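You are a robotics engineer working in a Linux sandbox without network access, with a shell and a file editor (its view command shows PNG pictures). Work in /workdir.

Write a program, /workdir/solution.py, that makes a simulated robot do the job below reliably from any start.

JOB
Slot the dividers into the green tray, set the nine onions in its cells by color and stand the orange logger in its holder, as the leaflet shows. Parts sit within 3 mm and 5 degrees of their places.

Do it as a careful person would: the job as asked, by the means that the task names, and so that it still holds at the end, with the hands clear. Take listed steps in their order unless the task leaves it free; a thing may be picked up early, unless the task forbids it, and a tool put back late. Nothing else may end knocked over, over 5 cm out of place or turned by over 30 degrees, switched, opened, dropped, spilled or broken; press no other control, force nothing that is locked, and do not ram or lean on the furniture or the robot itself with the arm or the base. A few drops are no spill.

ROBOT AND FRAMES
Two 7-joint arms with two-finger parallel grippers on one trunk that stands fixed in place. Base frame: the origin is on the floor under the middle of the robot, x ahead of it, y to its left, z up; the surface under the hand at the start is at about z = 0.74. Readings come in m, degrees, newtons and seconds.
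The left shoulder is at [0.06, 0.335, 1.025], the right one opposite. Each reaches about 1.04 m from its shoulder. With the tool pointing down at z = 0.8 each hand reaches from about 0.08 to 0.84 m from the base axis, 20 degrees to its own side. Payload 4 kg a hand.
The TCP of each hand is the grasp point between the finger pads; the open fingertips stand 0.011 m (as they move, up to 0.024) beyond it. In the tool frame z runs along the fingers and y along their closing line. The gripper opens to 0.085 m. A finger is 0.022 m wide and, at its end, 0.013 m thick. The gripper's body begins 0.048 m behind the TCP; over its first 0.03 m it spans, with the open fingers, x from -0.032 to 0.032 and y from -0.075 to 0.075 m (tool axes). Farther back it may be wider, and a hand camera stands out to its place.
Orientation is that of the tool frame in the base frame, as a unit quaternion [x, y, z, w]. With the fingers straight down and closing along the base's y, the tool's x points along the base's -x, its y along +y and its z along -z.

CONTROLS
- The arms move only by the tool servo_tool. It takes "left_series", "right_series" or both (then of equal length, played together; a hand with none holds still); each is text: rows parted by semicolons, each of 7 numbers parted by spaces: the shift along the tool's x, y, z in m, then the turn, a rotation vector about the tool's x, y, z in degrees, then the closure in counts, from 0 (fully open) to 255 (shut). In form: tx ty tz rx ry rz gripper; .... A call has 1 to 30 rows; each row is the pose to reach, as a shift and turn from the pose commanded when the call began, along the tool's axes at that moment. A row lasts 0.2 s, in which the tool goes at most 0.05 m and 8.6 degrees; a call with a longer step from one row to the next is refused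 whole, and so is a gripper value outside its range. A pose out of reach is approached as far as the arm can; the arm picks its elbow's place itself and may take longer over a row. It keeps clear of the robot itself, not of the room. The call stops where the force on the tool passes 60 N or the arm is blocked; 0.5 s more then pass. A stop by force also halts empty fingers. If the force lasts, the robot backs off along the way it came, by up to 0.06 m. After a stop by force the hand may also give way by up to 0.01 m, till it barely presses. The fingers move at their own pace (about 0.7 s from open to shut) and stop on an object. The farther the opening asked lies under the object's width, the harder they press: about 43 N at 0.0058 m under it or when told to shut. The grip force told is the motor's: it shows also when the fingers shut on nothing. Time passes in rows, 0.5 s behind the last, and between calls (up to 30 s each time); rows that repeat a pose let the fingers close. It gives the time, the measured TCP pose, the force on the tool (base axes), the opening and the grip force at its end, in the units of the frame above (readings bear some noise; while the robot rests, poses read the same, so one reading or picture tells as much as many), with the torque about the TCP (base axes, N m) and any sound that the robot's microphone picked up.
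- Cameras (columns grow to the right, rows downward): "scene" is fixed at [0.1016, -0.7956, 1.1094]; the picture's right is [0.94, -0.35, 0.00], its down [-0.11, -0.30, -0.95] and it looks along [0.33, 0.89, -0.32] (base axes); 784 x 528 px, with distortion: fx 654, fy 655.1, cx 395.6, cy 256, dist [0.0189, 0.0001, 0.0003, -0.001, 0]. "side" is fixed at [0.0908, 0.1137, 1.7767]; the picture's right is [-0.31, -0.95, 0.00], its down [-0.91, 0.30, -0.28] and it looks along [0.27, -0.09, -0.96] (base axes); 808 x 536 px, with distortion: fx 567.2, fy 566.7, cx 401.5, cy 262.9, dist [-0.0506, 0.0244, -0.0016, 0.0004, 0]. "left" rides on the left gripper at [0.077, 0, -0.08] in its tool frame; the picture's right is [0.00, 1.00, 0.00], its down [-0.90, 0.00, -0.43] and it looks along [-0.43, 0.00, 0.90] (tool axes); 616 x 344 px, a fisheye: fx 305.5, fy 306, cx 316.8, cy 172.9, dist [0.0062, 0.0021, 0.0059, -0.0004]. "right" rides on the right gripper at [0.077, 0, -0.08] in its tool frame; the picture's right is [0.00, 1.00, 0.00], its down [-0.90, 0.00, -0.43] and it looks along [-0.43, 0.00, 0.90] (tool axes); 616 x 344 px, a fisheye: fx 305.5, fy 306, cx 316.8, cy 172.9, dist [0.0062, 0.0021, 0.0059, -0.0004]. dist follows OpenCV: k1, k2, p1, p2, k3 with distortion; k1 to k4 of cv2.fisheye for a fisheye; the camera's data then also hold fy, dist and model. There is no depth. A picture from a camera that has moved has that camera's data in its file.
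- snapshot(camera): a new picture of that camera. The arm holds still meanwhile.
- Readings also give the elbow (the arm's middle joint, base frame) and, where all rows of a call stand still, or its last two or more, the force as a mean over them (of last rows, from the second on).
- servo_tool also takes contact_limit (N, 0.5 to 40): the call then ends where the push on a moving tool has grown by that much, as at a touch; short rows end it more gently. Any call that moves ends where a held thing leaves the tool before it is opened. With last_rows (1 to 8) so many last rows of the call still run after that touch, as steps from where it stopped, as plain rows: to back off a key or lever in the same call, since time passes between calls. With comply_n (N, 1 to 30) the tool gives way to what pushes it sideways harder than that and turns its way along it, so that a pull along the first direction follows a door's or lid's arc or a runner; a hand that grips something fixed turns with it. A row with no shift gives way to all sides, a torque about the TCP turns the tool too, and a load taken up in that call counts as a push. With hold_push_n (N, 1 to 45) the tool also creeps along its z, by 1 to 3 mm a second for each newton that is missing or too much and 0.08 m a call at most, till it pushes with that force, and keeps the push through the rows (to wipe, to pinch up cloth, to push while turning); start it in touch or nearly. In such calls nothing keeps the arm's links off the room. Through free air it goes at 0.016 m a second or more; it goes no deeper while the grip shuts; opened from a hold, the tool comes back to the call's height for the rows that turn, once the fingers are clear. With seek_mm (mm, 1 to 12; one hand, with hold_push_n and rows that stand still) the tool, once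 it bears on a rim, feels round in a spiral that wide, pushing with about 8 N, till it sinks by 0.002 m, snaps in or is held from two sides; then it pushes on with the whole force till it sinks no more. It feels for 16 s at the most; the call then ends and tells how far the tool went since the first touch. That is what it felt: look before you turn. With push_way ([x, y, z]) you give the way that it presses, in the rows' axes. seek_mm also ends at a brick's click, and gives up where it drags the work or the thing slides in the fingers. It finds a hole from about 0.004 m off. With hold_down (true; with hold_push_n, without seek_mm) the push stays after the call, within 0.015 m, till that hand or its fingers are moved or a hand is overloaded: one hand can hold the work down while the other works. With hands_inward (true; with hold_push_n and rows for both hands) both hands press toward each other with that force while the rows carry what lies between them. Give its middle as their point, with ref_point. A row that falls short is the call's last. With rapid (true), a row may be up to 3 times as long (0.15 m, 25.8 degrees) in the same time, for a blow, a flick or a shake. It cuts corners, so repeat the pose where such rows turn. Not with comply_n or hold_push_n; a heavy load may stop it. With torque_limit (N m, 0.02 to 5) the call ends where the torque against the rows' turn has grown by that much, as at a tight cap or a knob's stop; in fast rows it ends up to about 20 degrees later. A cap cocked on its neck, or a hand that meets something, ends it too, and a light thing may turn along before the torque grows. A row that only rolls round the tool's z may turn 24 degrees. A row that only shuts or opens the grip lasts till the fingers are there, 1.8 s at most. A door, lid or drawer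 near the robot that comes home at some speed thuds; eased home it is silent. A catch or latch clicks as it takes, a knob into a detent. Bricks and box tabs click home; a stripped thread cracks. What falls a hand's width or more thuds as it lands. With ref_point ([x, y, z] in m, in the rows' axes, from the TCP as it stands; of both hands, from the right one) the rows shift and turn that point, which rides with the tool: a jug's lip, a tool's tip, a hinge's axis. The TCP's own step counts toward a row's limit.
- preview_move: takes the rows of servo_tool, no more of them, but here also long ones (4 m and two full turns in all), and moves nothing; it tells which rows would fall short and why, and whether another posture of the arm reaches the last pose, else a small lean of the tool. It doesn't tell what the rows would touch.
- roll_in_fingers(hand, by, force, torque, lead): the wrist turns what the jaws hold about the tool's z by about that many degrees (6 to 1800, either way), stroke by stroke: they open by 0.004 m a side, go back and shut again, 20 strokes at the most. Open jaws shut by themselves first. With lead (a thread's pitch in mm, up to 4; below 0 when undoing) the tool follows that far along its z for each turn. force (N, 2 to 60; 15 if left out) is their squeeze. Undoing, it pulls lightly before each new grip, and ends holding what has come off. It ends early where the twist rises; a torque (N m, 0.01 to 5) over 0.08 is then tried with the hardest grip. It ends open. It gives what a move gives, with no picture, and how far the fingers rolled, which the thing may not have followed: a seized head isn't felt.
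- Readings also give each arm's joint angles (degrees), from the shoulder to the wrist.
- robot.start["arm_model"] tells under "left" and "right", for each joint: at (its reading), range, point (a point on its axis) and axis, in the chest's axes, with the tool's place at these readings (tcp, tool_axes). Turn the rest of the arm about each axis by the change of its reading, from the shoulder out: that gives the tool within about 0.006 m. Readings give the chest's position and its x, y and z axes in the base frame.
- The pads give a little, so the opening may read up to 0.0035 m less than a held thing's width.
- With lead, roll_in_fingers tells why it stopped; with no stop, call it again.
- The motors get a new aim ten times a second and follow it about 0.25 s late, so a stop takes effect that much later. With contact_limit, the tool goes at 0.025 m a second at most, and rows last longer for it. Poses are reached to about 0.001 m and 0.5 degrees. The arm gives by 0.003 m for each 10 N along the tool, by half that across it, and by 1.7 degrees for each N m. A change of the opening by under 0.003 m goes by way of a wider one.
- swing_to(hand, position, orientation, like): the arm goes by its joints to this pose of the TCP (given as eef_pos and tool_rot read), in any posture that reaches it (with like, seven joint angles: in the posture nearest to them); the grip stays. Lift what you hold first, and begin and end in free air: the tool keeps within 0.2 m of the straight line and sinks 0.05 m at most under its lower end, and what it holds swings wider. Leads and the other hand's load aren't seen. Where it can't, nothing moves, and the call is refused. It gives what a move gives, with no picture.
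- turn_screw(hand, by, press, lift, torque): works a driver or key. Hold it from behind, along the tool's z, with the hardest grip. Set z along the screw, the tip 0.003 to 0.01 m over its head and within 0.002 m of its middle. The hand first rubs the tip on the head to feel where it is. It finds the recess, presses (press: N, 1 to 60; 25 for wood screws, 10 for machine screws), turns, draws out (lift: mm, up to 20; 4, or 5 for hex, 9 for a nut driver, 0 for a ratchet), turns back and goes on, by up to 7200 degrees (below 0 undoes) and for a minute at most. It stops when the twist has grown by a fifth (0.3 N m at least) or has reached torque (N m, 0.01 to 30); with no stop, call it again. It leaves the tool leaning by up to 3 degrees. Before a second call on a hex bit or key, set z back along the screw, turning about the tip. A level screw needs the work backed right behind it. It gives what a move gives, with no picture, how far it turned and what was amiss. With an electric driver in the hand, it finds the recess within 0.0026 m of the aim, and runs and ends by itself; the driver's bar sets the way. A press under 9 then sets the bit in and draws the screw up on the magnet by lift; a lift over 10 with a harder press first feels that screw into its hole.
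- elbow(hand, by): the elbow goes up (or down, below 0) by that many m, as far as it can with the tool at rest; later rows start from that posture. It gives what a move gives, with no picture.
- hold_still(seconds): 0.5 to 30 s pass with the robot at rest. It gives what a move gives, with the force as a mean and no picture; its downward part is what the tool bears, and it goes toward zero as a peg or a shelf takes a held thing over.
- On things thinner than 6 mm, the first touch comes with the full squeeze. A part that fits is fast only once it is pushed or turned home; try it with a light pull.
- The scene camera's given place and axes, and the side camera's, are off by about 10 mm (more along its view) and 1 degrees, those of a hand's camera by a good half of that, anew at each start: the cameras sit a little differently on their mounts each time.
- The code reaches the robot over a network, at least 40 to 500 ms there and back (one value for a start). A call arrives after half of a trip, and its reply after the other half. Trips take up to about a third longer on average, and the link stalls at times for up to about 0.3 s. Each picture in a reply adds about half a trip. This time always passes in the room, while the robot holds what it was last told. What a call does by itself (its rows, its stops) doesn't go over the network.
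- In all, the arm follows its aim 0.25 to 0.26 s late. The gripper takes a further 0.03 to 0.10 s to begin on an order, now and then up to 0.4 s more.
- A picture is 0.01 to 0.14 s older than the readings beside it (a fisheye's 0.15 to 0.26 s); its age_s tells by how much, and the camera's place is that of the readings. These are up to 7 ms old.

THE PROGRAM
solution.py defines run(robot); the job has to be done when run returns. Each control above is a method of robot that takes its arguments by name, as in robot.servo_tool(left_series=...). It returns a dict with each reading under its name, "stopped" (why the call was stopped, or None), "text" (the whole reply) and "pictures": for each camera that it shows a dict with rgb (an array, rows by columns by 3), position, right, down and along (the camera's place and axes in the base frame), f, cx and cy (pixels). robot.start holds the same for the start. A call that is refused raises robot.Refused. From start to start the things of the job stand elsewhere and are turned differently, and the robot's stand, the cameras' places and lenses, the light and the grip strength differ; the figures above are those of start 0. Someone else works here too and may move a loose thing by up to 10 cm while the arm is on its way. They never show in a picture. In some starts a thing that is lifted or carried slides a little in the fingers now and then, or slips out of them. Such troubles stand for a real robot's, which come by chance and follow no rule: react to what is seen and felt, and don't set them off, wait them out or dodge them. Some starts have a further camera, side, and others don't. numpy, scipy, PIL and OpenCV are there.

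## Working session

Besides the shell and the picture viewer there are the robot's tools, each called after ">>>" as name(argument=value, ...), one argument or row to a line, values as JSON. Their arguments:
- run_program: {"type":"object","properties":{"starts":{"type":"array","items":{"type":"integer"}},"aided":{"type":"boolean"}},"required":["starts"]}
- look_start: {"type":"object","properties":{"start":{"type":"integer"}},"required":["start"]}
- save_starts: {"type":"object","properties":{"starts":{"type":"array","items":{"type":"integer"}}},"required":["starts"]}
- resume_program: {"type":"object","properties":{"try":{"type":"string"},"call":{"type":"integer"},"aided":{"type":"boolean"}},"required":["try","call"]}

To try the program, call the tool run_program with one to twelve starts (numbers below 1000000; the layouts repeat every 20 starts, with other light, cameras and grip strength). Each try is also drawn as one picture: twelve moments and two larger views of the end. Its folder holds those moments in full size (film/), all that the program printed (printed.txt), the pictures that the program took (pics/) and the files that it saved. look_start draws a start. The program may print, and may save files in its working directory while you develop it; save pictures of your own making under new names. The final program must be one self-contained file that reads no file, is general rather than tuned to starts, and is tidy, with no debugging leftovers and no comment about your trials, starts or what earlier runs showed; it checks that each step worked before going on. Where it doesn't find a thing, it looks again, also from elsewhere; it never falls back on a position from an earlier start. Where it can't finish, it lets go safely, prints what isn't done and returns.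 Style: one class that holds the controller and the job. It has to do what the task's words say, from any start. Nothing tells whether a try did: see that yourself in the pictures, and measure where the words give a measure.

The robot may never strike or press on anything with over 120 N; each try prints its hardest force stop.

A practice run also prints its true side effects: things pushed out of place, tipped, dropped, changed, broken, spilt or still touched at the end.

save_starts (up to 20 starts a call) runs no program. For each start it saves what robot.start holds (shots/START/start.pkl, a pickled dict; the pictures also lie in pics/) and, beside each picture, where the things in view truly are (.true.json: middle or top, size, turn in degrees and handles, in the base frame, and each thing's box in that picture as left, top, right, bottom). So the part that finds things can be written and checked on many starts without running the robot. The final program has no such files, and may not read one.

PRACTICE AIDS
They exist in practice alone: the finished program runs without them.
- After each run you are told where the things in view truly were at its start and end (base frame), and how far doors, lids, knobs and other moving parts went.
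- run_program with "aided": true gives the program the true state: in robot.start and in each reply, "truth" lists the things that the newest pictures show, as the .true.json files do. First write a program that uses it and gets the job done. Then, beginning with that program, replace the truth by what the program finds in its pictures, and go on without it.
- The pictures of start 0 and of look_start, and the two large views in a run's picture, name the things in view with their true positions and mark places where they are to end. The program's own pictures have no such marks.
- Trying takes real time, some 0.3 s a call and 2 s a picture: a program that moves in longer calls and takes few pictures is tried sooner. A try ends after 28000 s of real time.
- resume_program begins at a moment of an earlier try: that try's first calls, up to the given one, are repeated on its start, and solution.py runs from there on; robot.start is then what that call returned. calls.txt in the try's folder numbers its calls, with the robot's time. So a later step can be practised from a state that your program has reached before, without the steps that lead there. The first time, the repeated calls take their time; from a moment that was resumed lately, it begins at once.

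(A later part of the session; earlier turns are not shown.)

```bash
cd /workdir/dev; cat src/a_head.py src/b_vision.py
```

```text
"""Slots the dividers into the trial tray, sets the onions in its cells and stands the logger in its cup.

Lengths are in metres and angles in degrees. A place is (x, y, yaw) on the table; a tool pose is
(x, y, z, yaw, pitch), with the fingers straight down at pitch 0. In the tray's frame the label
is at -y and the cup at +x.
"""
import itertools
from types import SimpleNamespace

import cv2
import numpy as np
from scipy.ndimage import gaussian_filter1d
from scipy.optimize import least_squares, minimize
from scipy.spatial import ConvexHull
from scipy.spatial.transform import Rotation

HANDS = ('left', 'right')
SIDE = {'left': 1, 'right': -1}

TABLE, FLOOR, RIM = 0.740, 0.745, 0.777
TABLE_MIDDLE, WORK_HALF_WIDTH = np.array([0.50, 0.0]), 0.62
TRAY_HALF = np.array([0.1217, 0.1127])
CELL_PITCH = np.array([0.080, 0.074])
CUP, CUP_RADIUS = np.array([0.138, 0.079]), 0.016
LABEL, LABEL_HALF = np.array([0.0, -0.124, 0.0]), np.array([0.036, 0.012])
DIVIDER_LENGTH = {'white': 0.235, 'blue': 0.217}
DIVIDER_HEIGHT = 0.032
RACK_FLOOR, RACK_TOP, RACK_HALF = 0.750, 0.766, np.array([0.075, 0.072])
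RACK_SLOTS = (-0.054, -0.018, 0.018, 0.054)
ONION_RADIUS, ONION_WAIST, ONION_HEIGHT = 0.0238, 0.0195, 0.050
LOGGER_RADIUS, LOGGER_HEIGHT, CAP_HEIGHT = 0.012, 0.058, 0.026
LEAFLET_HALF_WIDTH, LEAFLET_DEPTH, LEAFLET_TOP, LEAFLET_LEAN = 0.21, 0.195, 1.01, np.radians(30)
# The trays printed on the leaflet: across it, up its slope, half their width and half their height.
LEAFLET_ICONS = ([(x, slope, 0.034, 0.024) for x in (-0.133, 0.0, 0.133) for slope in (0.135, 0.223)]
                 + [(-0.168, 0.040, 0.030, 0.024), (0.0, 0.055, 0.042, 0.029), (0.131, 0.055, 0.034, 0.031)])

TOLERANCE, DIVIDER_TOLERANCE = 0.0022, 0.004
TRIES = 6
NUDGES = np.array([(0, 0), (0.002, 0), (-0.002, 0), (0, 0.002), (0, -0.002)])
UP = np.array([0.0, 0.0, 1.0])

WRIST = 0.31
CARRY, LOOK, OVERLOOK, HIGH = 0.88, 0.91, 0.97, 1.0
CAMERA_BEHIND = 0.077
ROW_SHIFT, ROW_TURN = 0.045, 8.0
SEARCH_SPOTS = [np.array([x, y]) for x in (0.30, 0.50, 0.72) for y in (-0.5, -0.3, -0.1, 0.1, 0.3, 0.5)]
STOPOVER_COST = 12
YAWS, PITCHES = np.arange(0, 360, 10), (0, -10, 10, -20, 18)
# The yaws in the tray's frame that put the fingers in the corners of a cell.
DIAGONALS = np.array([49, 131, 229, 311])
# The hand and wrist as balls: x, y, z in the tool's axes, and radius.
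HAND_BALLS = np.array([(0, 0.03, 0.005, 0.025), (0, -0.03, 0.005, 0.025), (0, 0.045, -0.05, 0.04),
                       (0, -0.045, -0.05, 0.04), (0.08, 0, -0.09, 0.04), (0.04, 0, -0.17, 0.06),
                       (0, 0, -0.12, 0.055), (0, 0, -0.21, 0.055), (0, 0, -0.30, 0.06)])
# The corners of the gripper's body, the camera and the wrist that come nearest to the table.
HAND_CORNERS = np.array([(x, y, -0.048) for x in (-0.032, 0.032) for y in (-0.075, -0.025, 0.025, 0.075)]
                        + [(0.105, y, -0.06) for y in (-0.025, 0.025)]
                        + [(-0.05, y, z) for y in (-0.03, 0.03) for z in (-0.09, -0.13, -0.17, -0.21)])

# The leaflet's steps, with places in the tray: the dividers, the onions from the back row on, the logger.
SLOTS = [('white', (0.0, 0.037, 0.0)), ('white', (0.0, -0.037, 0.0)),
         ('blue', (0.040, 0.0, 90.0)), ('blue', (-0.040, 0.0, 90.0))]
ROWS = (('brown', 'white', 'red'), ('white', 'red', 'brown'), ('red', 'brown', 'white'))
SEATS = [(colour + ' onion', tuple(CELL_PITCH * (1 - column, 1 - row)))
         for row, colours in enumerate(ROWS) for column, colour in enumerate(colours)] + [('logger', tuple(CUP))]

# Hue, its tolerance and the least saturation, in pictures balanced on the table's grey.
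COLOURS = {'green': (168, 30, 0.14), 'print': (160, 45, 0.07), 'yellow': (78, 16, 0.40),
           'blue': (235, 25, 0.25), 'red': (-12, 20, 0.25), 'brown': (42, 18, 0.20),
           'orange': (35, 20, 0.50), 'wood': (22, 25, 0.09)}


def wrap(angle, period=360.0):
    return (angle + period / 2) % period - period / 2


def heading(yaw):
    return np.array([np.cos(np.radians(yaw)), np.sin(np.radians(yaw))])


def bearing(vector):
    return np.degrees(np.arctan2(vector[1], vector[0]))


def turned(points, yaw):
    cos, sin = heading(yaw)
    return np.asarray(points, float) @ np.array([[cos, sin], [-sin, cos]])


def placed(place, points):
    """Points given in the frame of a place, in the base frame."""
    return turned(points, place[2]) + place[:2]


def nested(place, inner):
    """A place given in the frame of another, in the base frame."""
    return np.r_[placed(place, inner[:2]), place[2] + inner[2]]


def relative(place, points):
    """Points given in the base frame, in the frame of a place."""
    return turned(np.asarray(points, float) - place[:2], -place[2])


def raised(points, height):
    points = np.asarray(points, float)
    return np.concatenate([points, np.broadcast_to(height, points.shape[:-1])[..., None]], -1)


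def unit(vectors):
    return vectors / (np.linalg.norm(vectors, axis=-1, keepdims=True) + 1e-12)


def grid(xs, ys):
    return np.stack(np.meshgrid(xs, ys), -1)


def distance(a, b):
    return np.linalg.norm(np.asarray(a)[..., :2] - np.asarray(b)[..., :2], axis=-1)


def thing_at(name, spot, level, radius=None, lying=None):
    """An onion or the logger, with the point to grip it by; lying is the way a fallen logger's cap points."""
    if name == 'logger':
        usual, waist, height, beyond = LOGGER_RADIUS, LOGGER_HEIGHT - CAP_HEIGHT / 2, LOGGER_HEIGHT, 0.019
    else:
        usual, waist, height, beyond = ONION_RADIUS, ONION_WAIST, ONION_HEIGHT, 0.014
    radius = radius or usual
    grip = np.r_[spot, level + (waist if lying is None else radius)]
    return SimpleNamespace(name=name, spot=grip[:2], level=level, radius=radius, lying=lying, grip=grip,
                           beyond=beyond, top=level + height, reach=radius if lying is None else waist)


def fingertip(gap):
    """How far the fingertips stand beyond the TCP at this opening."""
    return np.interp(gap, [0.022, 0.0485, 0.065, 0.085], [0.024, 0.0211, 0.0175, 0.011])


def make_view(picture, tcp, tool, gap, mount):
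    """A hand camera's picture, balanced on the table and with the fingers masked out."""
    frame = Rotation.from_matrix(np.c_[picture['right'], picture['down'], picture['along']]).as_matrix()
    view = SimpleNamespace(tcp=tcp, frame=frame, dist=np.array(picture['dist']),
                           focal=np.array([picture['f'], picture['fy']]),
                           centre=np.array([picture['cx'], picture['cy']]))
    aim(view, mount)
    rgb = picture['rgb'].astype(np.float32)
    pixels = grid(np.arange(rgb.shape[1]), np.arange(rgb.shape[0]))
    view.usable = (np.linalg.norm((pixels - view.centre) / view.focal, axis=-1) < 1.08).astype(np.float32)
    view.usable[:2] = view.usable[-2:] = view.usable[:, :2] = view.usable[:, -2:] = 0
    for side in (-1, 1):
        finger = [(x * half, side * (gap / 2 + y), fingertip(gap) - back)
                  for half, back, ys in ((0.012, -0.002, (-0.002, 0.010)), (0.012, 0.025, (0, 0.016)),
                                         (0.017, 0.052, (-0.008, 0.034 - 0.2 * gap)))
                  for x in (-1, 1) for y in ys]
        hull = cv2.convexHull(project(view, tcp + np.array(finger) @ tool.T).astype(np.int32))
        cv2.fillConvexPoly(view.usable, hull, 0)
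        cv2.polylines(view.usable, [hull], True, 0, 9)
    table = raised(grid(np.arange(0.22, 0.8, 0.008), np.arange(-0.7, 0.7, 0.008)), TABLE)
    spots = project(view, table)
    greys = sample(rgb, spots)[sample(view.usable, spots) > 0.99]
    greys = greys[(np.ptp(greys, axis=1) < 0.23 * greys.max(1)) & (greys.max(1) > 70)]
    view.rgb = rgb / (np.median(greys, 0) if len(greys) > 30 else np.percentile(rgb, 80, (0, 1))).astype(np.float32)
    view.light = view.rgb.mean(-1)
    view.hue, view.saturation = tint(cv2.GaussianBlur(view.rgb, (0, 0), 0.8))
    return view


def aim(view, mount):
    """Sets the camera's pose from its mount: a shift from the TCP and a turn, in its own axes."""
    view.eye = view.tcp + view.frame @ mount[:3]
    view.axes = view.frame @ Rotation.from_rotvec(mount[3:]).as_matrix()


def project(view, points):
    local = (points - view.eye) @ view.axes
    off_axis = np.hypot(local[..., 0], local[..., 1]) + 1e-12
    angle = np.minimum(np.arctan2(off_axis, local[..., 2]), 1.5)
    bent = angle * np.polyval(np.r_[view.dist[::-1], 1], angle ** 2)
    return view.centre + view.focal * local[..., :2] * (bent / off_axis)[..., None]


def sight_lines(view, pixels):
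    flat = (np.asarray(pixels, float) - view.centre) / view.focal
    angle = bent = np.linalg.norm(flat, axis=-1, keepdims=True)
    for _ in range(4):
        angle = bent / np.polyval(np.r_[view.dist[::-1], 1], angle ** 2)
    return np.concatenate([unit(flat) * np.sin(angle), np.cos(angle)], -1) @ view.axes.T


def to_plane(view, pixels, height):
    """Where the lines of sight through these pixels meet a level plane."""
    lines = sight_lines(view, pixels)
    return view.eye + lines * (height - view.eye[2]) / np.minimum(lines[..., 2:], -0.05)


def sample(image, pixels):
    """The image's values at these pixels, and zero outside it."""
    flat = pixels.reshape(-1, 1, 2).astype(np.float32)
    parts = [cv2.remap(image, flat[k:k + 30000], None, cv2.INTER_LINEAR) for k in range(0, len(flat), 30000)]
    return np.concatenate(parts).reshape(pixels.shape[:-1] + image.shape[2:])


def sees(view, points):
    return sample(view.usable, project(view, points)) > 0.99


def tint(rgb):
    level = rgb.mean(-1) + 0.02
    a, b = (rgb[..., 0] - rgb[..., 1]) / level, (rgb[..., 1] - rgb[..., 2]) / level
    return np.degrees(np.arctan2(b, a)), np.hypot(a, b)


def coloured(view, colour):
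    """1 where the picture has this colour, else 0."""
    if colour == 'white':
        return ((view.saturation < 0.18) & (view.light > 0.7)).astype(np.float32)
    if colour == 'ribbed':
        red = view.rgb[..., 0]
        return np.clip(4 * (1 - red / (cv2.morphologyEx(red, cv2.MORPH_CLOSE, np.ones((13, 13))) + 0.01)), 0, 1)
    hue, tolerance, least = COLOURS[colour]
    return ((abs(wrap(view.hue - hue)) < tolerance) & (view.saturation > least)).astype(np.float32)


def share(view, colour, points):
    """The share of the visible ones among these points that has the colour."""
    visible = sees(view, points)
    return (sample(coloured(view, colour), project(view, points)) * visible).sum(-1) / np.maximum(visible.sum(-1), 1)


def patch(x, y, half_x, half_y):
    xs, ys = (np.linspace(-half, half, 1 + int(half / 0.0019)) * (half > 0) for half in (half_x, half_y))
    return grid(x + xs, y + ys).reshape(-1, 2)


def border(half_x, half_y, half_width):
    return np.concatenate([patch(side * half_x, 0, half_width, half_y) for side in (-1, 1)]
                          + [patch(0, side * half_y, half_x, half_width) for side in (-1, 1)])


def match(views, pattern, yaws, middle=TABLE_MIDDLE, span=(0.5, 0.85), cell=0.004):
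    """The best place and score of a pattern, whose parts are (colour, height, points, weight)."""
    spots = grid(*(np.arange(-half, half, cell) for half in span)) + middle
    layers = {}
    for colour, height, _, _ in pattern:
        if (colour, height) not in layers:
            votes, count = 0, 0
            for view in views:
                pixels = project(view, raised(spots, height))
                votes = votes + sample(coloured(view, colour) * view.usable, pixels)
                count = count + sample(view.usable, pixels)
            layers[colour, height] = votes / np.maximum(count, 1)
    reach = int(max(np.linalg.norm(part[2], axis=1).max() for part in pattern) / cell) + 2
    best = (None, -np.inf)
    for yaw in yaws:
        kernels = {key: np.zeros((2 * reach + 1, 2 * reach + 1), np.float32) for key in layers}
        for colour, height, points, weight in pattern:
            columns, rows = np.round(turned(points, yaw) / cell).astype(int).T + reach
            np.add.at(kernels[colour, height], (rows, columns), weight / len(points))
        score = sum(cv2.filter2D(layers[key], -1, kernels[key], borderType=cv2.BORDER_CONSTANT) for key in layers)
        if score.max() > best[1]:
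            best = (np.r_[spots.reshape(-1, 2)[score.argmax()], yaw], float(score.max()))
    return best


def search_tray(views, yaws=range(0, 360, 4)):
    pattern = [('green', 0.765, patch(0, 0, 0.10, 0.09), 0.25),
               ('green', 0.765, border(*(TRAY_HALF - 0.008), 0.006), 0.5),
               ('green', 0.765, border(*(TRAY_HALF + 0.02), 0.012), -0.6),
               ('yellow', RIM, patch(*LABEL[:2], *(LABEL_HALF - 0.004)), 0.25)]
    place, score = match(views, pattern, yaws)
    return place if score > 0.4 else None


def search_rack(views):
    pattern = [('wood', 0.753, patch(0, 0, 0.068, 0.066), 1.0), ('wood', 0.753, border(0.086, 0.084, 0.01), -1.0),
               ('blue', 0.768, np.concatenate([patch(0, y, 0.107, 0.002) for y in RACK_SLOTS]), 2.0),
               ('blue', 0.768, border(0.125, 0.09, 0.01), -1.0)]
    place, score = match(views, pattern, np.arange(-90, 90, 3))
    return place if score > 0.55 else None


def search_leaflet(views):
    """The middle of the leaflet's foot, with y pointing behind it, found from its printed trays."""
    pattern = []
    for x, slope, _, _ in LEAFLET_ICONS:
        back, height = slope * np.sin(LEAFLET_LEAN), TABLE + slope * np.cos(LEAFLET_LEAN)
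        pattern += [('print', height, patch(x, back, 0.028, 0.012), 1 / 9),
                    ('print', height, patch(x + 0.066, back, 0.012, 0.012), -1 / 9)]
    place, score = match(views, pattern, np.arange(-130, -49, 3), np.array([0.7, 0.0]), (0.4, 0.75))
    return fit_leaflet(views, place) if score > 0.25 else None


def fit_leaflet(views, guess):
    """The leaflet's place at which its printed trays stand out best from the paper round them."""
    inner = np.concatenate([patch(*icon) for icon in LEAFLET_ICONS])[::3]
    outer = np.concatenate([border(half_x + 0.009, half_y + 0.005, 0.004) + (x, slope)
                            for x, slope, half_x, half_y in LEAFLET_ICONS])[::3]
    prints = [cv2.GaussianBlur(coloured(view, 'print') * view.usable, (0, 0), 1.5) for view in views]

    def ink(place, points):
        spots = raised(placed(place, points * [1, np.sin(LEAFLET_LEAN)]), TABLE + points[:, 1] * np.cos(LEAFLET_LEAN))
        pixels = [project(view, spots) for view in views]
        return (sum(sample(image, where).sum() for image, where in zip(prints, pixels))
                / (1 + sum(sample(view.usable, where).sum() for view, where in zip(views, pixels))))

    return minimize(lambda place: ink(place, outer) - ink(place, inner), guess, method='Nelder-Mead',
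                    options={'initial_simplex': guess + np.diag([0.015, 0.015, 4, 0])[:, :3], 'maxfev': 120}).x


def hide_leaflet(view, leaflet):
    """Masks the leaflet out of the view, so that its print is not taken for things."""
    lines = sight_lines(view, grid(np.arange(view.rgb.shape[1]), np.arange(view.rgb.shape[0])))
    normal = np.r_[turned([0, np.cos(LEAFLET_LEAN)], leaflet[2]), -np.sin(LEAFLET_LEAN)]
    lengths = (np.r_[leaflet[:2], TABLE] - view.eye) @ normal / (lines @ normal + 1e-9)
    hits = view.eye + lengths[..., None] * lines
    view.usable[(lengths > 0) & (abs(relative(leaflet, hits[..., :2])[..., 0]) < LEAFLET_HALF_WIDTH)
                & (hits[..., 2] > TABLE) & (hits[..., 2] < LEAFLET_TOP)] = 0


def strongest_step(image, pixels, normals, window, signed=True):
    """Along each normal, the offset of the steepest fall (or change) of the image, and its size."""
    offsets = np.arange(-window - 3, window + 3.01, 0.25)
    profiles = sample(image, pixels[:, None] + offsets[:, None] * normals[:, None])
    slope = -4 * gaussian_filter1d(profiles, 3.5, axis=1, order=1)
    slope = slope if signed else np.linalg.norm(slope, axis=-1)
    rows, peak = np.arange(len(slope)), slope[:, 12:-12].argmax(1) + 12
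    before, top, after = (slope[rows, peak + k] for k in (-1, 0, 1))
    return offsets[peak] + 0.25 * np.clip((before - after) / (2 * (before - 2 * top + after) - 1e-9), -1, 1), top


def tray_outline(view, tray):
    """Points of the tray's silhouette, with the wall's direction and normal at each."""
    outward = np.repeat([(1, 0), (-1, 0), (0, 1), (0, -1)], 40, axis=0)
    along = abs(outward[:, ::-1])
    points = placed(tray, (outward + along * np.tile(np.linspace(-0.92, 0.92, 40), 4)[:, None]) * TRAY_HALF)
    outward, along = raised(turned(outward, tray[2]), 0), raised(turned(along, tray[2]), 0)
    facing = ((view.eye - raised(points, 0)) * outward).sum(1) > 0
    points = raised(points, np.where(facing, TABLE, RIM))
    grazing = unit(np.cross(along, view.eye - points))
    grazing *= np.sign((grazing * (outward + [0, 0, 0.01])).sum(1))[:, None]
    rounding = 0.001 * (grazing - outward - np.where(facing, -1, 1)[:, None] * [0, 0, 1])
    return points + rounding, along, outward, facing


def tray_edges(view, tray, window):
    """Where the green ends near the expected silhouette: which points, their pixels and normals."""
    points, along, outward, facing = tray_outline(view, tray)
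    pixels = project(view, points)
    normals = unit(project(view, points + 0.001 * along) - pixels)[:, ::-1] * [1, -1]
    normals *= np.sign(((project(view, points + 0.001 * outward) - pixels) * normals).sum(1))[:, None]
    green = view.rgb[..., 1] - view.rgb[..., 0]
    found = pixels + strongest_step(green, pixels, normals, window)[0][:, None] * normals
    inside, outside = found - 3 * normals, found + 3 * normals
    good = ((sample(green, inside) > 0.08) & (abs(sample(green, outside)) < 0.07)
            & (sample(view.light, outside) > 0.4)
            & (sample(view.usable, inside) > 0.99) & (sample(view.usable, outside) > 0.99))
    return np.flatnonzero(good), found[good], normals[good], np.where(facing, 0.3, 1.0)[good]


def fit_tray(views, tray, mount=None):
    """Fits the tray's place to its silhouette, and with it the camera's mount if one is given.

    Returns the place and the mount, or None where too little of the silhouette agrees.
    """
    def misfits(values):
        if mount is not None:
            for view in views:
                aim(view, mount + values[3:] * [1e-3, 1e-3, 1e-3, 2e-3, 2e-3, 2e-3])
        place = tray + values[:3] * [1e-3, 1e-3, 0.3]
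        return [((project(view, tray_outline(view, place)[0][index]) - found) * normals).sum(1) * weight
                for view, (index, found, normals, weight) in zip(views, edges)]

    values = np.zeros(3 if mount is None else 9)
    for window in (22, 12, 5, 3):
        edges = [tray_edges(view, tray + values[:3] * [1e-3, 1e-3, 0.3], window) for view in views]
        values = least_squares(lambda v: np.concatenate(misfits(v) + [0.02 * v[:3], 0.1 * v[3:]]), values,
                               loss='soft_l1', f_scale=0.3).x
    agreeing = [index[abs(misfit) < 0.9] for (index, *_), misfit in zip(edges, misfits(values))]
    place = tray + values[:3] * [1e-3, 1e-3, 0.3]
    outside = raised(placed(place, border(*(TRAY_HALF + 0.015), 0.004)), RIM)
    for view, index, edge in zip(views, agreeing, edges):
        walls = np.bincount(index // 40, minlength=4)
        if (min(walls[:2].sum(), walls[2:].sum()) < 10 or len(index) < 0.7 * len(edge[0])
                or share(view, 'green', outside) > 0.15):
            return None
    return place, None if mount is None else mount + values[3:] * [1e-3, 1e-3, 1e-3, 2e-3, 2e-3, 2e-3]


def locate_tray(views, guess):
    """The tray's place, whether it is still at the guess or has been moved, or None."""
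    fit = fit_tray(views, guess)
    if fit is None or distance(fit[0], guess) > 0.012 or abs(fit[0][2] - guess[2]) > 4:
        rough = search_tray(views, guess[2] + np.arange(-60, 61, 4))
        fit = None if rough is None else fit_tray(views, rough)
    return None if fit is None else fit[0]


def divider_signal(view, colour):
    return view.light if colour == 'white' else view.rgb[..., 2] - view.rgb[..., 0]


def measure_divider(view, guess, colour, slack):
    """The place of a divider in the rack near the guess, if its top edge looks as long as it should, or None."""
    signal, half, top = divider_signal(view, colour), DIVIDER_LENGTH[colour] / 2, RACK_FLOOR + DIVIDER_HEIGHT

    def ridge(points):
        across = turned([0, 1], guess[2])
        strips = [np.mean([sample(signal, project(view, raised(points + (offset + k) * across, top)))
                           for k in (-0.0008, 0, 0.0008)], 0) for offset in (0, -0.0045, 0.0045)]
        return strips[0] - np.maximum(strips[1], strips[2]), strips[0] - (strips[1] + strips[2]) / 2

    along = np.linspace(-0.75, 0.75, 40) * half
    lines = grid(np.arange(-0.012, 0.0121, 0.0004), np.arange(-0.12, 0.121, 0.004)).reshape(-1, 2)
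    points = np.stack(np.broadcast_arrays(along, lines[:, :1] + lines[:, 1:] * along), -1)
    strength = np.tanh(ridge(placed(guess, points))[0] / 0.25).mean(1)
    offset, slope = lines[strength.argmax()]
    line = np.r_[placed(guess, [0, offset]), guess[2] + np.degrees(np.arctan(slope))]
    if strength.max() < 0.25 or share(view, colour, raised(placed(line, raised(along[:, None], 0)), top)) < 0.7:
        return None
    step = 0.0002
    along = np.arange(-half - 0.05, half + 0.05, step)
    points = placed(line, raised(along[:, None], 0))
    profile = ridge(points)[1]
    present = np.clip(profile / max(np.percentile(profile[abs(along) < half], 30), 0.03), -0.2, 1)
    count = round(2 * half / step)
    start = np.convolve(present - 0.5, np.ones(count), 'valid').argmax()
    rise = gaussian_filter1d(profile, 4, order=1)
    ends = []
    for index, sign in ((start, 1), (start + count, -1)):
        near = np.arange(max(index - 20, 0), min(index + 21, len(along)))
        ends.append(near[(sign * rise[near]).argmax()])
    if not sees(view, raised(points[ends], top)).all() or abs(np.ptp(along[ends]) - 2 * half) > slack:
        return None
    weights = np.linalg.norm(raised(points[ends], top) - view.eye, axis=1) ** -4.0
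    return np.r_[placed(line, [np.average(along[ends] + [half, -half], weights=weights), 0]), line[2]]


def divider_miss(view, slot, colour):
    """How far a divider's ends are off the height of the rim, seen from aside; infinite if it is not in the slot."""
    far_edge = -0.002 * np.sign(relative(slot, view.eye[:2])[1])
    signal, lifts, misses = divider_signal(view, colour), np.arange(-0.02, 0.036, 0.0004), []
    for end in (-0.075, 0.075):
        edge, top = (raised(placed(slot, patch(end, y, 0.015, 0)), RIM) for y in (far_edge, 0))
        fall = -gaussian_filter1d(sample(signal, project(view, edge + lifts[:, None, None] * UP)).mean(1), 3, order=1)
        lift = lifts[fall.argmax()]
        misses.append(abs(lift) if share(view, colour, top + lift * UP) > 0.5 else np.inf)
    return max(misses)


def ball_rim(view, centres, radius, count):
    """Pixels on the silhouettes of balls, with their outward normals."""
    sight = unit(centres - view.eye)
    first = unit(np.cross(sight, view.axes[:, 1]))
    angles = np.arange(count)[:, None] * 2 * np.pi / count
    spokes = np.cos(angles) * first[..., None, :] + np.sin(angles) * np.cross(sight, first)[..., None, :]
    sine = (radius / np.linalg.norm(centres - view.eye, axis=-1))[..., None, None]
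    rim = centres[..., None, :] + radius * (np.sqrt(1 - sine ** 2) * spokes - sine * sight[..., None, :])
    pixels = project(view, rim)
    return pixels, unit(pixels - pixels.mean(-2, keepdims=True))


def roundness(view, centres, blur):
    """For each centre, how well an onion's silhouette there lies on the picture's edges (0 to 1)."""
    smooth = cv2.GaussianBlur(view.rgb, (0, 0), blur)
    dx, dy = (cv2.Sobel(smooth, -1, *order) * blur / 8 for order in ((1, 0), (0, 1)))
    tensor = np.dstack([(dx * dx - dy * dy).sum(-1), 2 * (dx * dy).sum(-1)])
    tensor /= (dx * dx + dy * dy).sum(-1)[..., None] + 0.018 ** 2
    pixels, normals = ball_rim(view, centres, ONION_RADIUS, 24)
    doubled = np.stack([normals[..., 0] ** 2 - normals[..., 1] ** 2, 2 * normals[..., 0] * normals[..., 1]], -1)
    usable = sample(view.usable, pixels)
    return ((sample(tensor, pixels) * doubled).sum(-1) * usable).sum(-1) / np.maximum(usable.sum(-1), 21)


def fit_onion(view, guess, level):
    """The onion that lies on this level near the guess, or None."""
    height = level + ONION_WAIST

    def rim(values):
        return ball_rim(view, np.r_[values[:2], height], values[2], 48)

    values = np.r_[guess, ONION_RADIUS]
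    scale = view.focal[0] / np.linalg.norm(np.r_[guess, height] - view.eye)
    for window in (0.005, 0.003, 0.002):
        pixels, normals = rim(values)
        offsets, size = strongest_step(view.rgb, pixels, normals, max(2, round(window * scale)), signed=False)
        found = pixels + offsets[:, None] * normals
        good = (sample(view.usable, found) > 0.99) & (size > 0.015)
        if good.sum() < 26:
            return None
        fit = least_squares(lambda v: np.r_[((rim(v)[0] - found) * normals).sum(1)[good] / scale,
                                            2 * (v[2] - ONION_RADIUS)],
                            values, loss='cauchy', f_scale=0.0005, x_scale=0.001)
        values = fit.x
    if (abs(fit.fun) < 0.0012).sum() < 26 or abs(values[2] - ONION_RADIUS) > 0.003:
        return None
    centre = np.r_[values[:2], height]
    skin = np.concatenate([ball_rim(view, centre, part * values[2], 24)[0] for part in (0.4, 0.6, 0.8)])
    skin = skin[sample(view.usable, skin) > 0.99]
    for colour in ('red', 'brown', 'white'):
        if sample(coloured(view, colour), skin).mean() > 0.7:
            return thing_at(colour + ' onion', values[:2], level, values[2])
    return None


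def find_onions(view, level):
    """The onions within the view's steep part; level tells how high the ground is at a spot."""
    height = TABLE + ONION_WAIST
    span = 1.25 * (view.eye[2] - height)
    axis = np.arange(-span, span, 0.003)
    spots = grid(axis, axis) + view.eye[:2]
    levels = level(spots)
    centres = raised(spots, levels + ONION_WAIST)
    wanted = sees(view, centres) & (distance(centres, view.eye) < np.where(levels > TABLE, 0.6, 1) * span)
    score = np.zeros(wanted.shape, np.float32)
    score[wanted] = roundness(view, centres[wanted], 1.3)
    peaks = (score == cv2.dilate(score, np.ones((15, 15)))) & (score > 0.42)
    return list(filter(None, (fit_onion(view, *peak) for peak in zip(spots[peaks], levels[peaks]))))


def fit_cap(view, centre):
    """The spot of an upright logger's cap, fitted to the orange round this centre, or None."""
    normals = heading(np.arange(32) * 360 / 32).T
    orange = view.rgb[..., 0] - view.rgb[..., 2]
    scale = view.focal[0] / np.linalg.norm(centre - view.eye)

    def rim(values):
        rings = [raised(values[:2] + values[2] * normals, centre[2] + end * (CAP_HEIGHT / 2 - 0.001)) for end in (-1, 1)]
        pixels = project(view, np.concatenate(rings))
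        return pixels[(pixels @ normals.T).argmax(0)]

    values = np.r_[centre[:2], LOGGER_RADIUS]
    for window in (0.006, 0.003, 0.002):
        pixels = rim(values)
        offsets, size = strongest_step(orange, pixels, normals, max(2, round(window * scale)))
        found = pixels + offsets[:, None] * normals
        good = (sample(view.usable, found) > 0.99) & (size > 0.05)
        if good.sum() < 22:
            return None
        fit = least_squares(lambda v: ((rim(v) - found) * normals).sum(1)[good] / scale, values,
                            loss='cauchy', f_scale=0.0005, x_scale=0.001)
        values = fit.x
    if (abs(fit.fun) < 0.0012).sum() < 22 or abs(values[2] - LOGGER_RADIUS) > 0.0015:
        return None
    return values[:2]


def find_upright_logger(view, level):
    """The logger, found by the green dot amid its orange cap, or None."""
    redness = cv2.GaussianBlur(view.rgb[..., 0] - view.rgb[..., 1], (0, 0), 0.8)
    around = cv2.morphologyEx(redness, cv2.MORPH_CLOSE, cv2.getStructuringElement(cv2.MORPH_ELLIPSE, (13, 13)))
    dip = (around - redness) * view.usable
    for dot in np.argwhere((dip == cv2.dilate(dip, np.ones((9, 9)))) & (around > 0.15) & (dip > 0.4 * around)):
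        ground = level(to_plane(view, dot[::-1], TABLE + LOGGER_HEIGHT)[:2])
        top = to_plane(view, dot[::-1], ground + LOGGER_HEIGHT)
        if share(view, 'orange', top + raised(0.007 * heading(np.arange(0, 360, 30)).T, 0)) > 0.9:
            spot = fit_cap(view, top - CAP_HEIGHT / 2 * UP)
            if spot is not None and distance(spot, top) < 0.003:
                return thing_at('logger', spot, ground)
    return None


def find_fallen_logger(view):
    """The logger where it lies on its side, found by its cap, whose ribs are on the body's side, or None."""
    axis, top = TABLE + LOGGER_RADIUS, TABLE + 1.8 * LOGGER_RADIUS
    pattern = [('orange', axis, patch(0, 0, 0.012, 0.011), 1.0), ('orange', axis, border(0.017, 0.016, 0.002), -1.0),
               ('ribbed', top, patch(-0.006, 0, 0.002, 0.007), 1.0), ('ribbed', top, patch(0.005, 0, 0.004, 0.007), -1.0),
               ('white', top, patch(-0.029, 0, 0.011, 0.006), 0.5)]
    mask = cv2.morphologyEx(coloured(view, 'orange') * view.usable, cv2.MORPH_CLOSE, np.ones((5, 5)))
    _, _, stats, middles = cv2.connectedComponentsWithStats(mask.astype(np.uint8))
    for spot, pixels in zip(to_plane(view, middles[1:], axis), stats[1:, cv2.CC_STAT_AREA]):
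        area = pixels * (np.linalg.norm(spot - view.eye) / view.focal[0]) ** 2
        if 4e-4 < area < 9e-4 and distance(spot, view.eye) < 0.8 * (view.eye[2] - axis):
            place, score = match([view], pattern, np.arange(0, 360, 5), spot[:2], (0.05, 0.05), 0.001)
            if score > 1.55:
                return thing_at('logger', place[:2], TABLE, lying=place[2])
    return None
```

```bash
cd /workdir/dev; cat src/c_geom.py src/d_robot.py
```

```text
def tool_axes(yaw, pitch):
    """The tool's axes as columns. The camera looks along the yaw, and a pitch tips the fingers that way."""
    angles = np.stack(np.broadcast_arrays(yaw, -np.asarray(pitch)), -1)
    return Rotation.from_euler('ZY', angles, degrees=True).as_matrix() * [-1, 1, -1]


def pose_of(position, axes):
    yaw = bearing(axes[:2, 1]) - 90
    return np.r_[position, yaw, np.degrees(np.arctan2(axes[:2, 2] @ heading(yaw), -axes[2, 2]))]


def at_height(pose, height):
    return np.r_[pose[:2], height, pose[3:]]


def upright(pose):
    """The pose with no more pitch than the wrist can carry about without flipping over."""
    return np.r_[pose[:4], max(pose[4], min(PITCHES))]


def steps(start, goal, shift, turn=ROW_TURN):
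    """Evenly spaced poses after start, up to goal."""
    count = max(np.linalg.norm((goal - start)[:3]) / shift, np.linalg.norm((goal - start)[3:]) / turn, 1)
    return np.linspace(start, goal, int(np.ceil(count - 1e-6)) + 1)[1:]


def paced(path, shift):
    """Rows along a path of poses that start and end gently."""
    moves = np.diff(path, axis=0)
    lengths = np.maximum(np.linalg.norm(moves[:, :3], axis=1) / shift, np.linalg.norm(moves[:, 3:], axis=1) / ROW_TURN)
    marks = np.r_[0, np.cumsum(lengths + 1e-9)]
    count = int(np.ceil(marks[-1])) + 2
    speeds = np.minimum(np.minimum(np.arange(1, count + 1), np.arange(count, 0, -1)) / 2.5, 1)
    times = np.cumsum(speeds) / speeds.sum() * marks[-1]
    return np.stack([np.interp(times, marks, column) for column in path.T], -1)


def box_gap(place, half, points):
    """How far these points are outside a box that stands at the place."""
    beyond = abs(relative(place, points)) - half
    return np.linalg.norm(np.maximum(beyond, 0), axis=-1) + np.minimum(beyond.max(-1), 0)


def hand_for(spot):
    return 'left' if spot[1] > 0 else 'right'


def cheapest(options):
    return min(options, key=lambda option: option.cost)


def counts(gap):
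    return int(round(np.clip(255 * (1 - gap / 0.085), 0, 255)))


class Job:
    """The controller and the job. A step that fails raises RuntimeError and is tried afresh."""

    def __init__(self, robot):
        self.robot = robot
        self.state = robot.start
        self.shoulder, self.roll_sign, self.mount = {}, {}, {}
        self.pose, self.command, self.doubt = {}, {}, {}
        self.grip = dict.fromkeys(HANDS, 0)
        self.held = dict.fromkeys(HANDS)
        self.active = 'left'
        self.tray = self.rack = self.leaflet = None
        self.things, self.spare = [], []
        for hand in HANDS:
            model, picture = robot.start['arm_model'][hand], robot.start['pictures'][hand]
            self.shoulder[hand] = np.add(robot.start['chest position'], model['point'][1])
            self.roll_sign[hand] = np.sign(model['axis'][6][2])
            frame = np.c_[picture['right'], picture['down'], picture['along']]
            self.mount[hand] = np.r_[(picture['position'] - self.measured(hand)[0]) @ frame, 0, 0, 0]
            self.resync(hand)

    # Moving

    def measured(self, hand):
        return np.array(self.state[hand + '_eef_pos']), Rotation.from_quat(self.state[hand + '_tool_rot']).as_matrix()

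    def gap(self, hand):
        return self.state[hand + '_finger_gap']

    def arm(self, hand, poses):
        """From the shoulder to the wrist, for these poses."""
        fingers = tool_axes(poses[..., 3], poses[..., 4])[..., 2]
        return poses[..., :3] - WRIST * fingers - self.shoulder[hand]

    def facing(self, hand, spot):
        """The yaw that leaves the wrist in the middle of its roll above this spot."""
        return bearing(spot[:2] - self.shoulder[hand][:2]) + 180

    def handier(self, hand, place):
        """The half turn, or none, that makes the place's yaw the easier one for the wrist."""
        return np.array([0, 0, 180 * (abs(wrap(place[2] - self.facing(hand, place))) > 90)])

    def resync(self, hand, doubt=1.0):
        """Takes the measured pose as the commanded one, after a call that ended early."""
        self.command[hand] = self.measured(hand)
        self.pose[hand] = pose_of(*self.command[hand])
        self.doubt[hand] = doubt

    def follow(self, hand, poses, **options):
        """Plays the poses as rows. Returns False if a touch or the arm's reach ended them early."""
        poses = np.concatenate([poses, poses[-1:]])
        for part in np.array_split(poses, np.ceil(len(poses) / (30 if options else 21))):
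            origin, axes = self.command[hand]
            turns = axes.T @ tool_axes(part[:, 3], part[:, 4])
            rows = np.c_[(part[:, :3] - origin) @ axes, Rotation.from_matrix(turns).as_rotvec(degrees=True)]
            series = '; '.join(' '.join('%.6f' % value for value in row) + ' %d' % self.grip[hand] for row in rows)
            self.state = self.robot.servo_tool(**{hand + '_series': series}, **options)
            position, measured = self.measured(hand)
            goal, goal_axes = part[-1, :3], tool_axes(*part[-1, 3:])
            twist = Rotation.from_matrix(goal_axes.T @ measured).as_rotvec()
            if self.state['stopped'] or np.linalg.norm(position - goal) > 0.008 or np.linalg.norm(twist) > 0.05:
                self.resync(hand, 0.1 if self.state['stopped'] else 1.0)
                self.check_hold(hand)
                return False
            loaded = np.linalg.norm(self.state[hand + '_wrist_force']) > 2.5
            gain = 0 if loaded else self.doubt[hand] / (self.doubt[hand] + 1)
            self.doubt[hand] = self.doubt[hand] * (1 - gain) + 0.02
            self.command[hand] = (goal + gain * (position - goal),
                                  goal_axes @ Rotation.from_rotvec(gain * twist).as_matrix())
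            self.pose[hand] = part[-1]
        self.check_hold(hand)
        return True

    def check_hold(self, hand):
        if self.held[hand] and self.gap(hand) < self.held[hand].least_gap:
            lost, self.held[hand] = self.held[hand], None
            raise RuntimeError('the %s slipped out of the fingers' % lost.name)

    def near_turn(self, hand, pose):
        """The same pose, with its yaw counted from the hand's present one."""
        return np.r_[pose[:3], self.pose[hand][3] + wrap(pose[3] - self.pose[hand][3]), pose[4]]

    def glide(self, hand, pose, shift=0.025):
        """A short straight move through free air."""
        if not self.follow(hand, paced(np.array([self.pose[hand], self.near_turn(hand, pose)]), shift)):
            raise RuntimeError('the %s arm could not finish a move' % hand)

    def feel(self, hand, pose, limit, shift=0.002):
        """A slow straight move that ends at a touch. Returns True if there was none."""
        return self.follow(hand, steps(self.pose[hand], self.near_turn(hand, pose), shift, 1.0), contact_limit=limit)

    def rise(self, hand, height=CARRY):
        if self.pose[hand][2] < height - 0.002:
            self.glide(hand, at_height(self.pose[hand], height), 0.02)

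    def set_gap(self, hand, gap):
        self.grip[hand] = counts(gap)
        self.state = self.robot.servo_tool(**{hand + '_series': '; '.join(['0 0 0 0 0 0 %d' % self.grip[hand]] * 2)})

    def leaflet_gap(self, hand, poses):
        """How far the hand and what it holds stay from the leaflet and the space behind it, for each pose."""
        if self.leaflet is None:
            return np.ones(len(poses))
        balls = np.concatenate([HAND_BALLS, self.held[hand].balls]) if self.held[hand] else HAND_BALLS
        centres = poses[:, None, :3] + balls[:, :3] @ tool_axes(poses[:, 3], poses[:, 4]).transpose(0, 2, 1)
        x, y = np.moveaxis(relative(self.leaflet, centres[..., :2]), -1, 0)
        before = (centres[..., 2] - TABLE) * np.sin(LEAFLET_LEAN) - y * np.cos(LEAFLET_LEAN)
        outside = np.max([before, abs(x) - LEAFLET_HALF_WIDTH, centres[..., 2] - LEAFLET_TOP], 0)
        return (outside - balls[:, 3]).min(1)

    def route(self, hand, goal):
        """A path to the goal that keeps off the shoulder, the leaflet and the ends of the wrist's roll."""
        start, goal = self.pose[hand].copy(), np.array(goal, float)
        ends = [bearing(self.arm(hand, upright(pose))) for pose in (start, goal)]
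        roll = self.roll_sign[hand] * self.state[hand + '_joint angles'][6]
        roll += wrap(start[3] - ends[0] - 180 - roll)
        goal[3] = start[3] + ends[1] - ends[0] + wrap(goal[3] - ends[1] - 180) - roll
        least = min(0.33, *(np.linalg.norm(self.arm(hand, pose)[:2]) for pose in (start, goal)))
        back = np.r_[turned([0, -1], -90 if self.leaflet is None else self.leaflet[2]), 0, 0, 0]
        paths = []
        for pull in np.arange(0, 0.26, 0.05):
            corners = [start, upright(start), upright(start) + pull * back,
                       upright(goal) + pull * back, upright(goal), goal]
            path = np.concatenate([[start]] + [steps(a, b, 0.01, 3) for a, b in zip(corners, corners[1:])])
            arm = self.arm(hand, path)[:, :2]
            path[:, :2] += unit(arm) * np.maximum(least - np.linalg.norm(arm, axis=1), 0)[:, None]
            gaps = self.leaflet_gap(hand, path)
            if gaps.min() >= min(0.02, gaps[0], max(gaps[-1], 0.002)) - 0.002:
                return path
            paths.append((gaps.min(), path))
        gap, path = max(paths, key=lambda option: option[0])
        if gap < 0:
            raise RuntimeError('the leaflet is in the way')
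        return path

    def raise_elbow(self, hand, tolerance=45):
        """Brings the elbow back above the arm if it has swung out by more than the tolerance."""
        arm = unit(self.arm(hand, self.pose[hand]))
        elbow, up = (unit(v - v @ arm * arm) for v in (self.state[hand + '_elbow'] - self.shoulder[hand], UP))
        if elbow @ up < np.cos(np.radians(tolerance)):
            self.state = self.robot.elbow(hand=hand, by=0.25)
            self.resync(hand)

    def travel(self, hand, goal):
        """A move above the things on the table, with the other arm parked first."""
        if hand != self.active:
            self.park()
            self.active = hand
        self.rise(hand)
        for _ in range(3):
            arrived = self.follow(hand, paced(self.route(hand, goal), 0.03 if self.held[hand] else ROW_SHIFT))
            self.raise_elbow(hand, 45 if arrived else 5)
            if arrived:
                return
        raise RuntimeError('the %s arm could not get to its place' % hand)

    def park(self):
        hand, outward = self.active, 38 * SIDE[self.active]
        self.travel(hand, np.r_[self.shoulder[hand][:2] + 0.37 * heading(outward), 0.96, 180 + outward, 0])

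    def strain(self, hand, poses):
        """A cost for working in each pose and above it: infinite out of reach or at the leaflet."""
        above = poses.copy()
        above[:, 2] = np.maximum(poses[:, 2], CARRY)
        arm = self.arm(hand, poses)
        near, far = np.linalg.norm(arm[:, :2], axis=1), np.linalg.norm(self.arm(hand, above), axis=1)
        roll = abs(wrap(poses[:, 3] - bearing(arm.T) - 180))
        room = np.minimum(self.leaflet_gap(hand, poses), self.leaflet_gap(hand, above))
        cost = ((roll / 100) ** 4 + (poses[:, 4] / 8) ** 2 + 60 * np.maximum(0.30 - near, 0)
                + 40 * np.maximum(far - 0.68, 0) + 100 * np.maximum(0.04 - room, 0))
        return np.where((near > 0.26) & (far < 0.722) & (roll < 140) & (room > 0.008), cost, np.inf)

    # Looking

    def view(self, hand, picture=None):
        picture = picture or self.robot.snapshot(camera=hand)['pictures'][hand]
        view = make_view(picture, *self.measured(hand), self.gap(hand), self.mount[hand])
        view.hand = hand
        return view

    def look(self, hand, spot, yaw=None, ahead=0.06, height=LOOK):
        """A view in which the spot lies this far ahead of the point under the camera, as nearly as can be."""
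        yaws = self.facing(hand, spot) + np.arange(-120, 121, 15) if yaw is None else np.array([yaw])
        shifts = grid(np.arange(-0.3, 0.301, 0.01), np.arange(-0.3, 0.301, 0.01)).reshape(-1, 2)
        shifts = shifts[np.argsort(np.linalg.norm(shifts, axis=1))]
        for tried in (shifts[:1], shifts[::3]):
            poses = np.array([np.r_[spot[:2] + heading(angle) * (CAMERA_BEHIND - ahead) + shift, height, angle, 0]
                              for angle in yaws for shift in tried])
            cost = self.strain(hand, poses) + 200 * np.tile(np.linalg.norm(tried, axis=1), len(yaws))
            cost[np.linalg.norm(self.arm(hand, poses)[:, :2], axis=1) < 0.28 + 0.6 * (height - LOOK)] = np.inf
            if np.isfinite(cost.min()):
                self.travel(hand, poses[cost.argmin()])
                view = self.view(hand)
                hide_leaflet(view, self.leaflet)
                return view
        raise RuntimeError('there is no place to look from')

    def survey(self, hand, x):
        """Views of this arm's half of the table, from high places this far ahead."""
        side, views = SIDE[hand], []
        turn = 1 if self.roll_sign[hand] * self.state[hand + '_joint angles'][6] < 0 else -1
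        for y, yaw in ((0.07 if turn == side else 0.19, 90), (0.33, 90), (0.22, 170)):
            self.travel(hand, np.array([x, side * y, HIGH, turn * yaw, 0]))
            views.append(self.view(hand))
        return views

    def search(self, find, name, views, near):
        """What find gives for these views or, failing that, for a view from above near or any other spot."""
        spots = sorted(SEARCH_SPOTS, key=lambda spot: (hand_for(spot) != hand_for(near), distance(spot, near)))
        sweep = ([self.look(hand_for(spot), spot, height=OVERLOOK)] for spot in [near] + spots)
        for views in itertools.chain([views], sweep):
            found = find(views)
            if found is not None:
                return found
        raise RuntimeError('the %s was not found' % name)

    def calibrate(self, hand):
        """Finds the camera's true mount from views of the tray in several directions, and returns those."""
        for _ in range(3):
            facing = self.facing(hand, self.tray)
            turns = ((90, 0.05, LOOK), (0, -0.05, OVERLOOK), (0, 0.06, LOOK), (-90, -0.05, LOOK))
            views = [self.look(hand, self.tray[:2] + turned([0, aside], facing + turn), facing + turn, 0.075, height)
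                     for turn, aside, height in turns]
            fit = fit_tray(views, self.tray, self.mount[hand])
            if fit:
                self.tray, self.mount[hand] = fit
                return views
            self.tray = self.search(search_tray, 'tray', views[-2:], self.tray)
        raise RuntimeError('the %s camera could not be set up on the tray' % hand)

    def find_tray(self, hand, local, ahead):
        """Measures the tray in a view of a place within it, and returns the view."""
        for attempt in range(4):
            before = self.tray
            place = nested(before, local)
            view = self.look(hand, place, place[2], ahead, LOOK + 0.015 * attempt)
            self.tray = self.search(lambda views: locate_tray(views, before), 'tray', [view], before)
            self.things = [thing if thing.level == TABLE else
                           thing_at(thing.name, placed(self.tray, relative(before, thing.spot)), FLOOR, thing.radius)
                           for thing in self.things]
            if distance(nested(self.tray, local), place) < 0.012 and distance(self.pose[hand], view.tcp) < 0.005:
                return view
        raise RuntimeError('the tray could not be measured')

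    def level(self, spots):
        """The height of the ground at these spots."""
        inside = (box_gap(self.tray, TRAY_HALF, spots) < 0) | (distance(spots, placed(self.tray, CUP)) < CUP_RADIUS)
        return np.where(inside, FLOOR, TABLE)

    def note(self, view):
        """Brings the list of the onions and the logger up to date with a view."""
        found = find_onions(view, self.level) + [find_upright_logger(view, self.level) or find_fallen_logger(view)]
        found = [thing for thing in found
                 if thing and abs(thing.spot[1]) < WORK_HALF_WIDTH and box_gap(self.rack, RACK_HALF, thing.spot) > 0]

        def gone(thing):
            in_sight = (distance(thing.spot, view.eye) < 0.7 * (view.eye[2] - TABLE) and thing.level == TABLE
                        and sample(view.usable, ball_rim(view, thing.grip, 0.03, 16)[0]).min() > 0.99)
            return in_sight or any(distance(thing.spot, new.spot) < 0.03 for new in found)

        self.things = found + [thing for thing in self.things if not gone(thing)]

    def forget(self, spot):
        self.things = [thing for thing in self.things if distance(thing.spot, spot) > 0.025]
```

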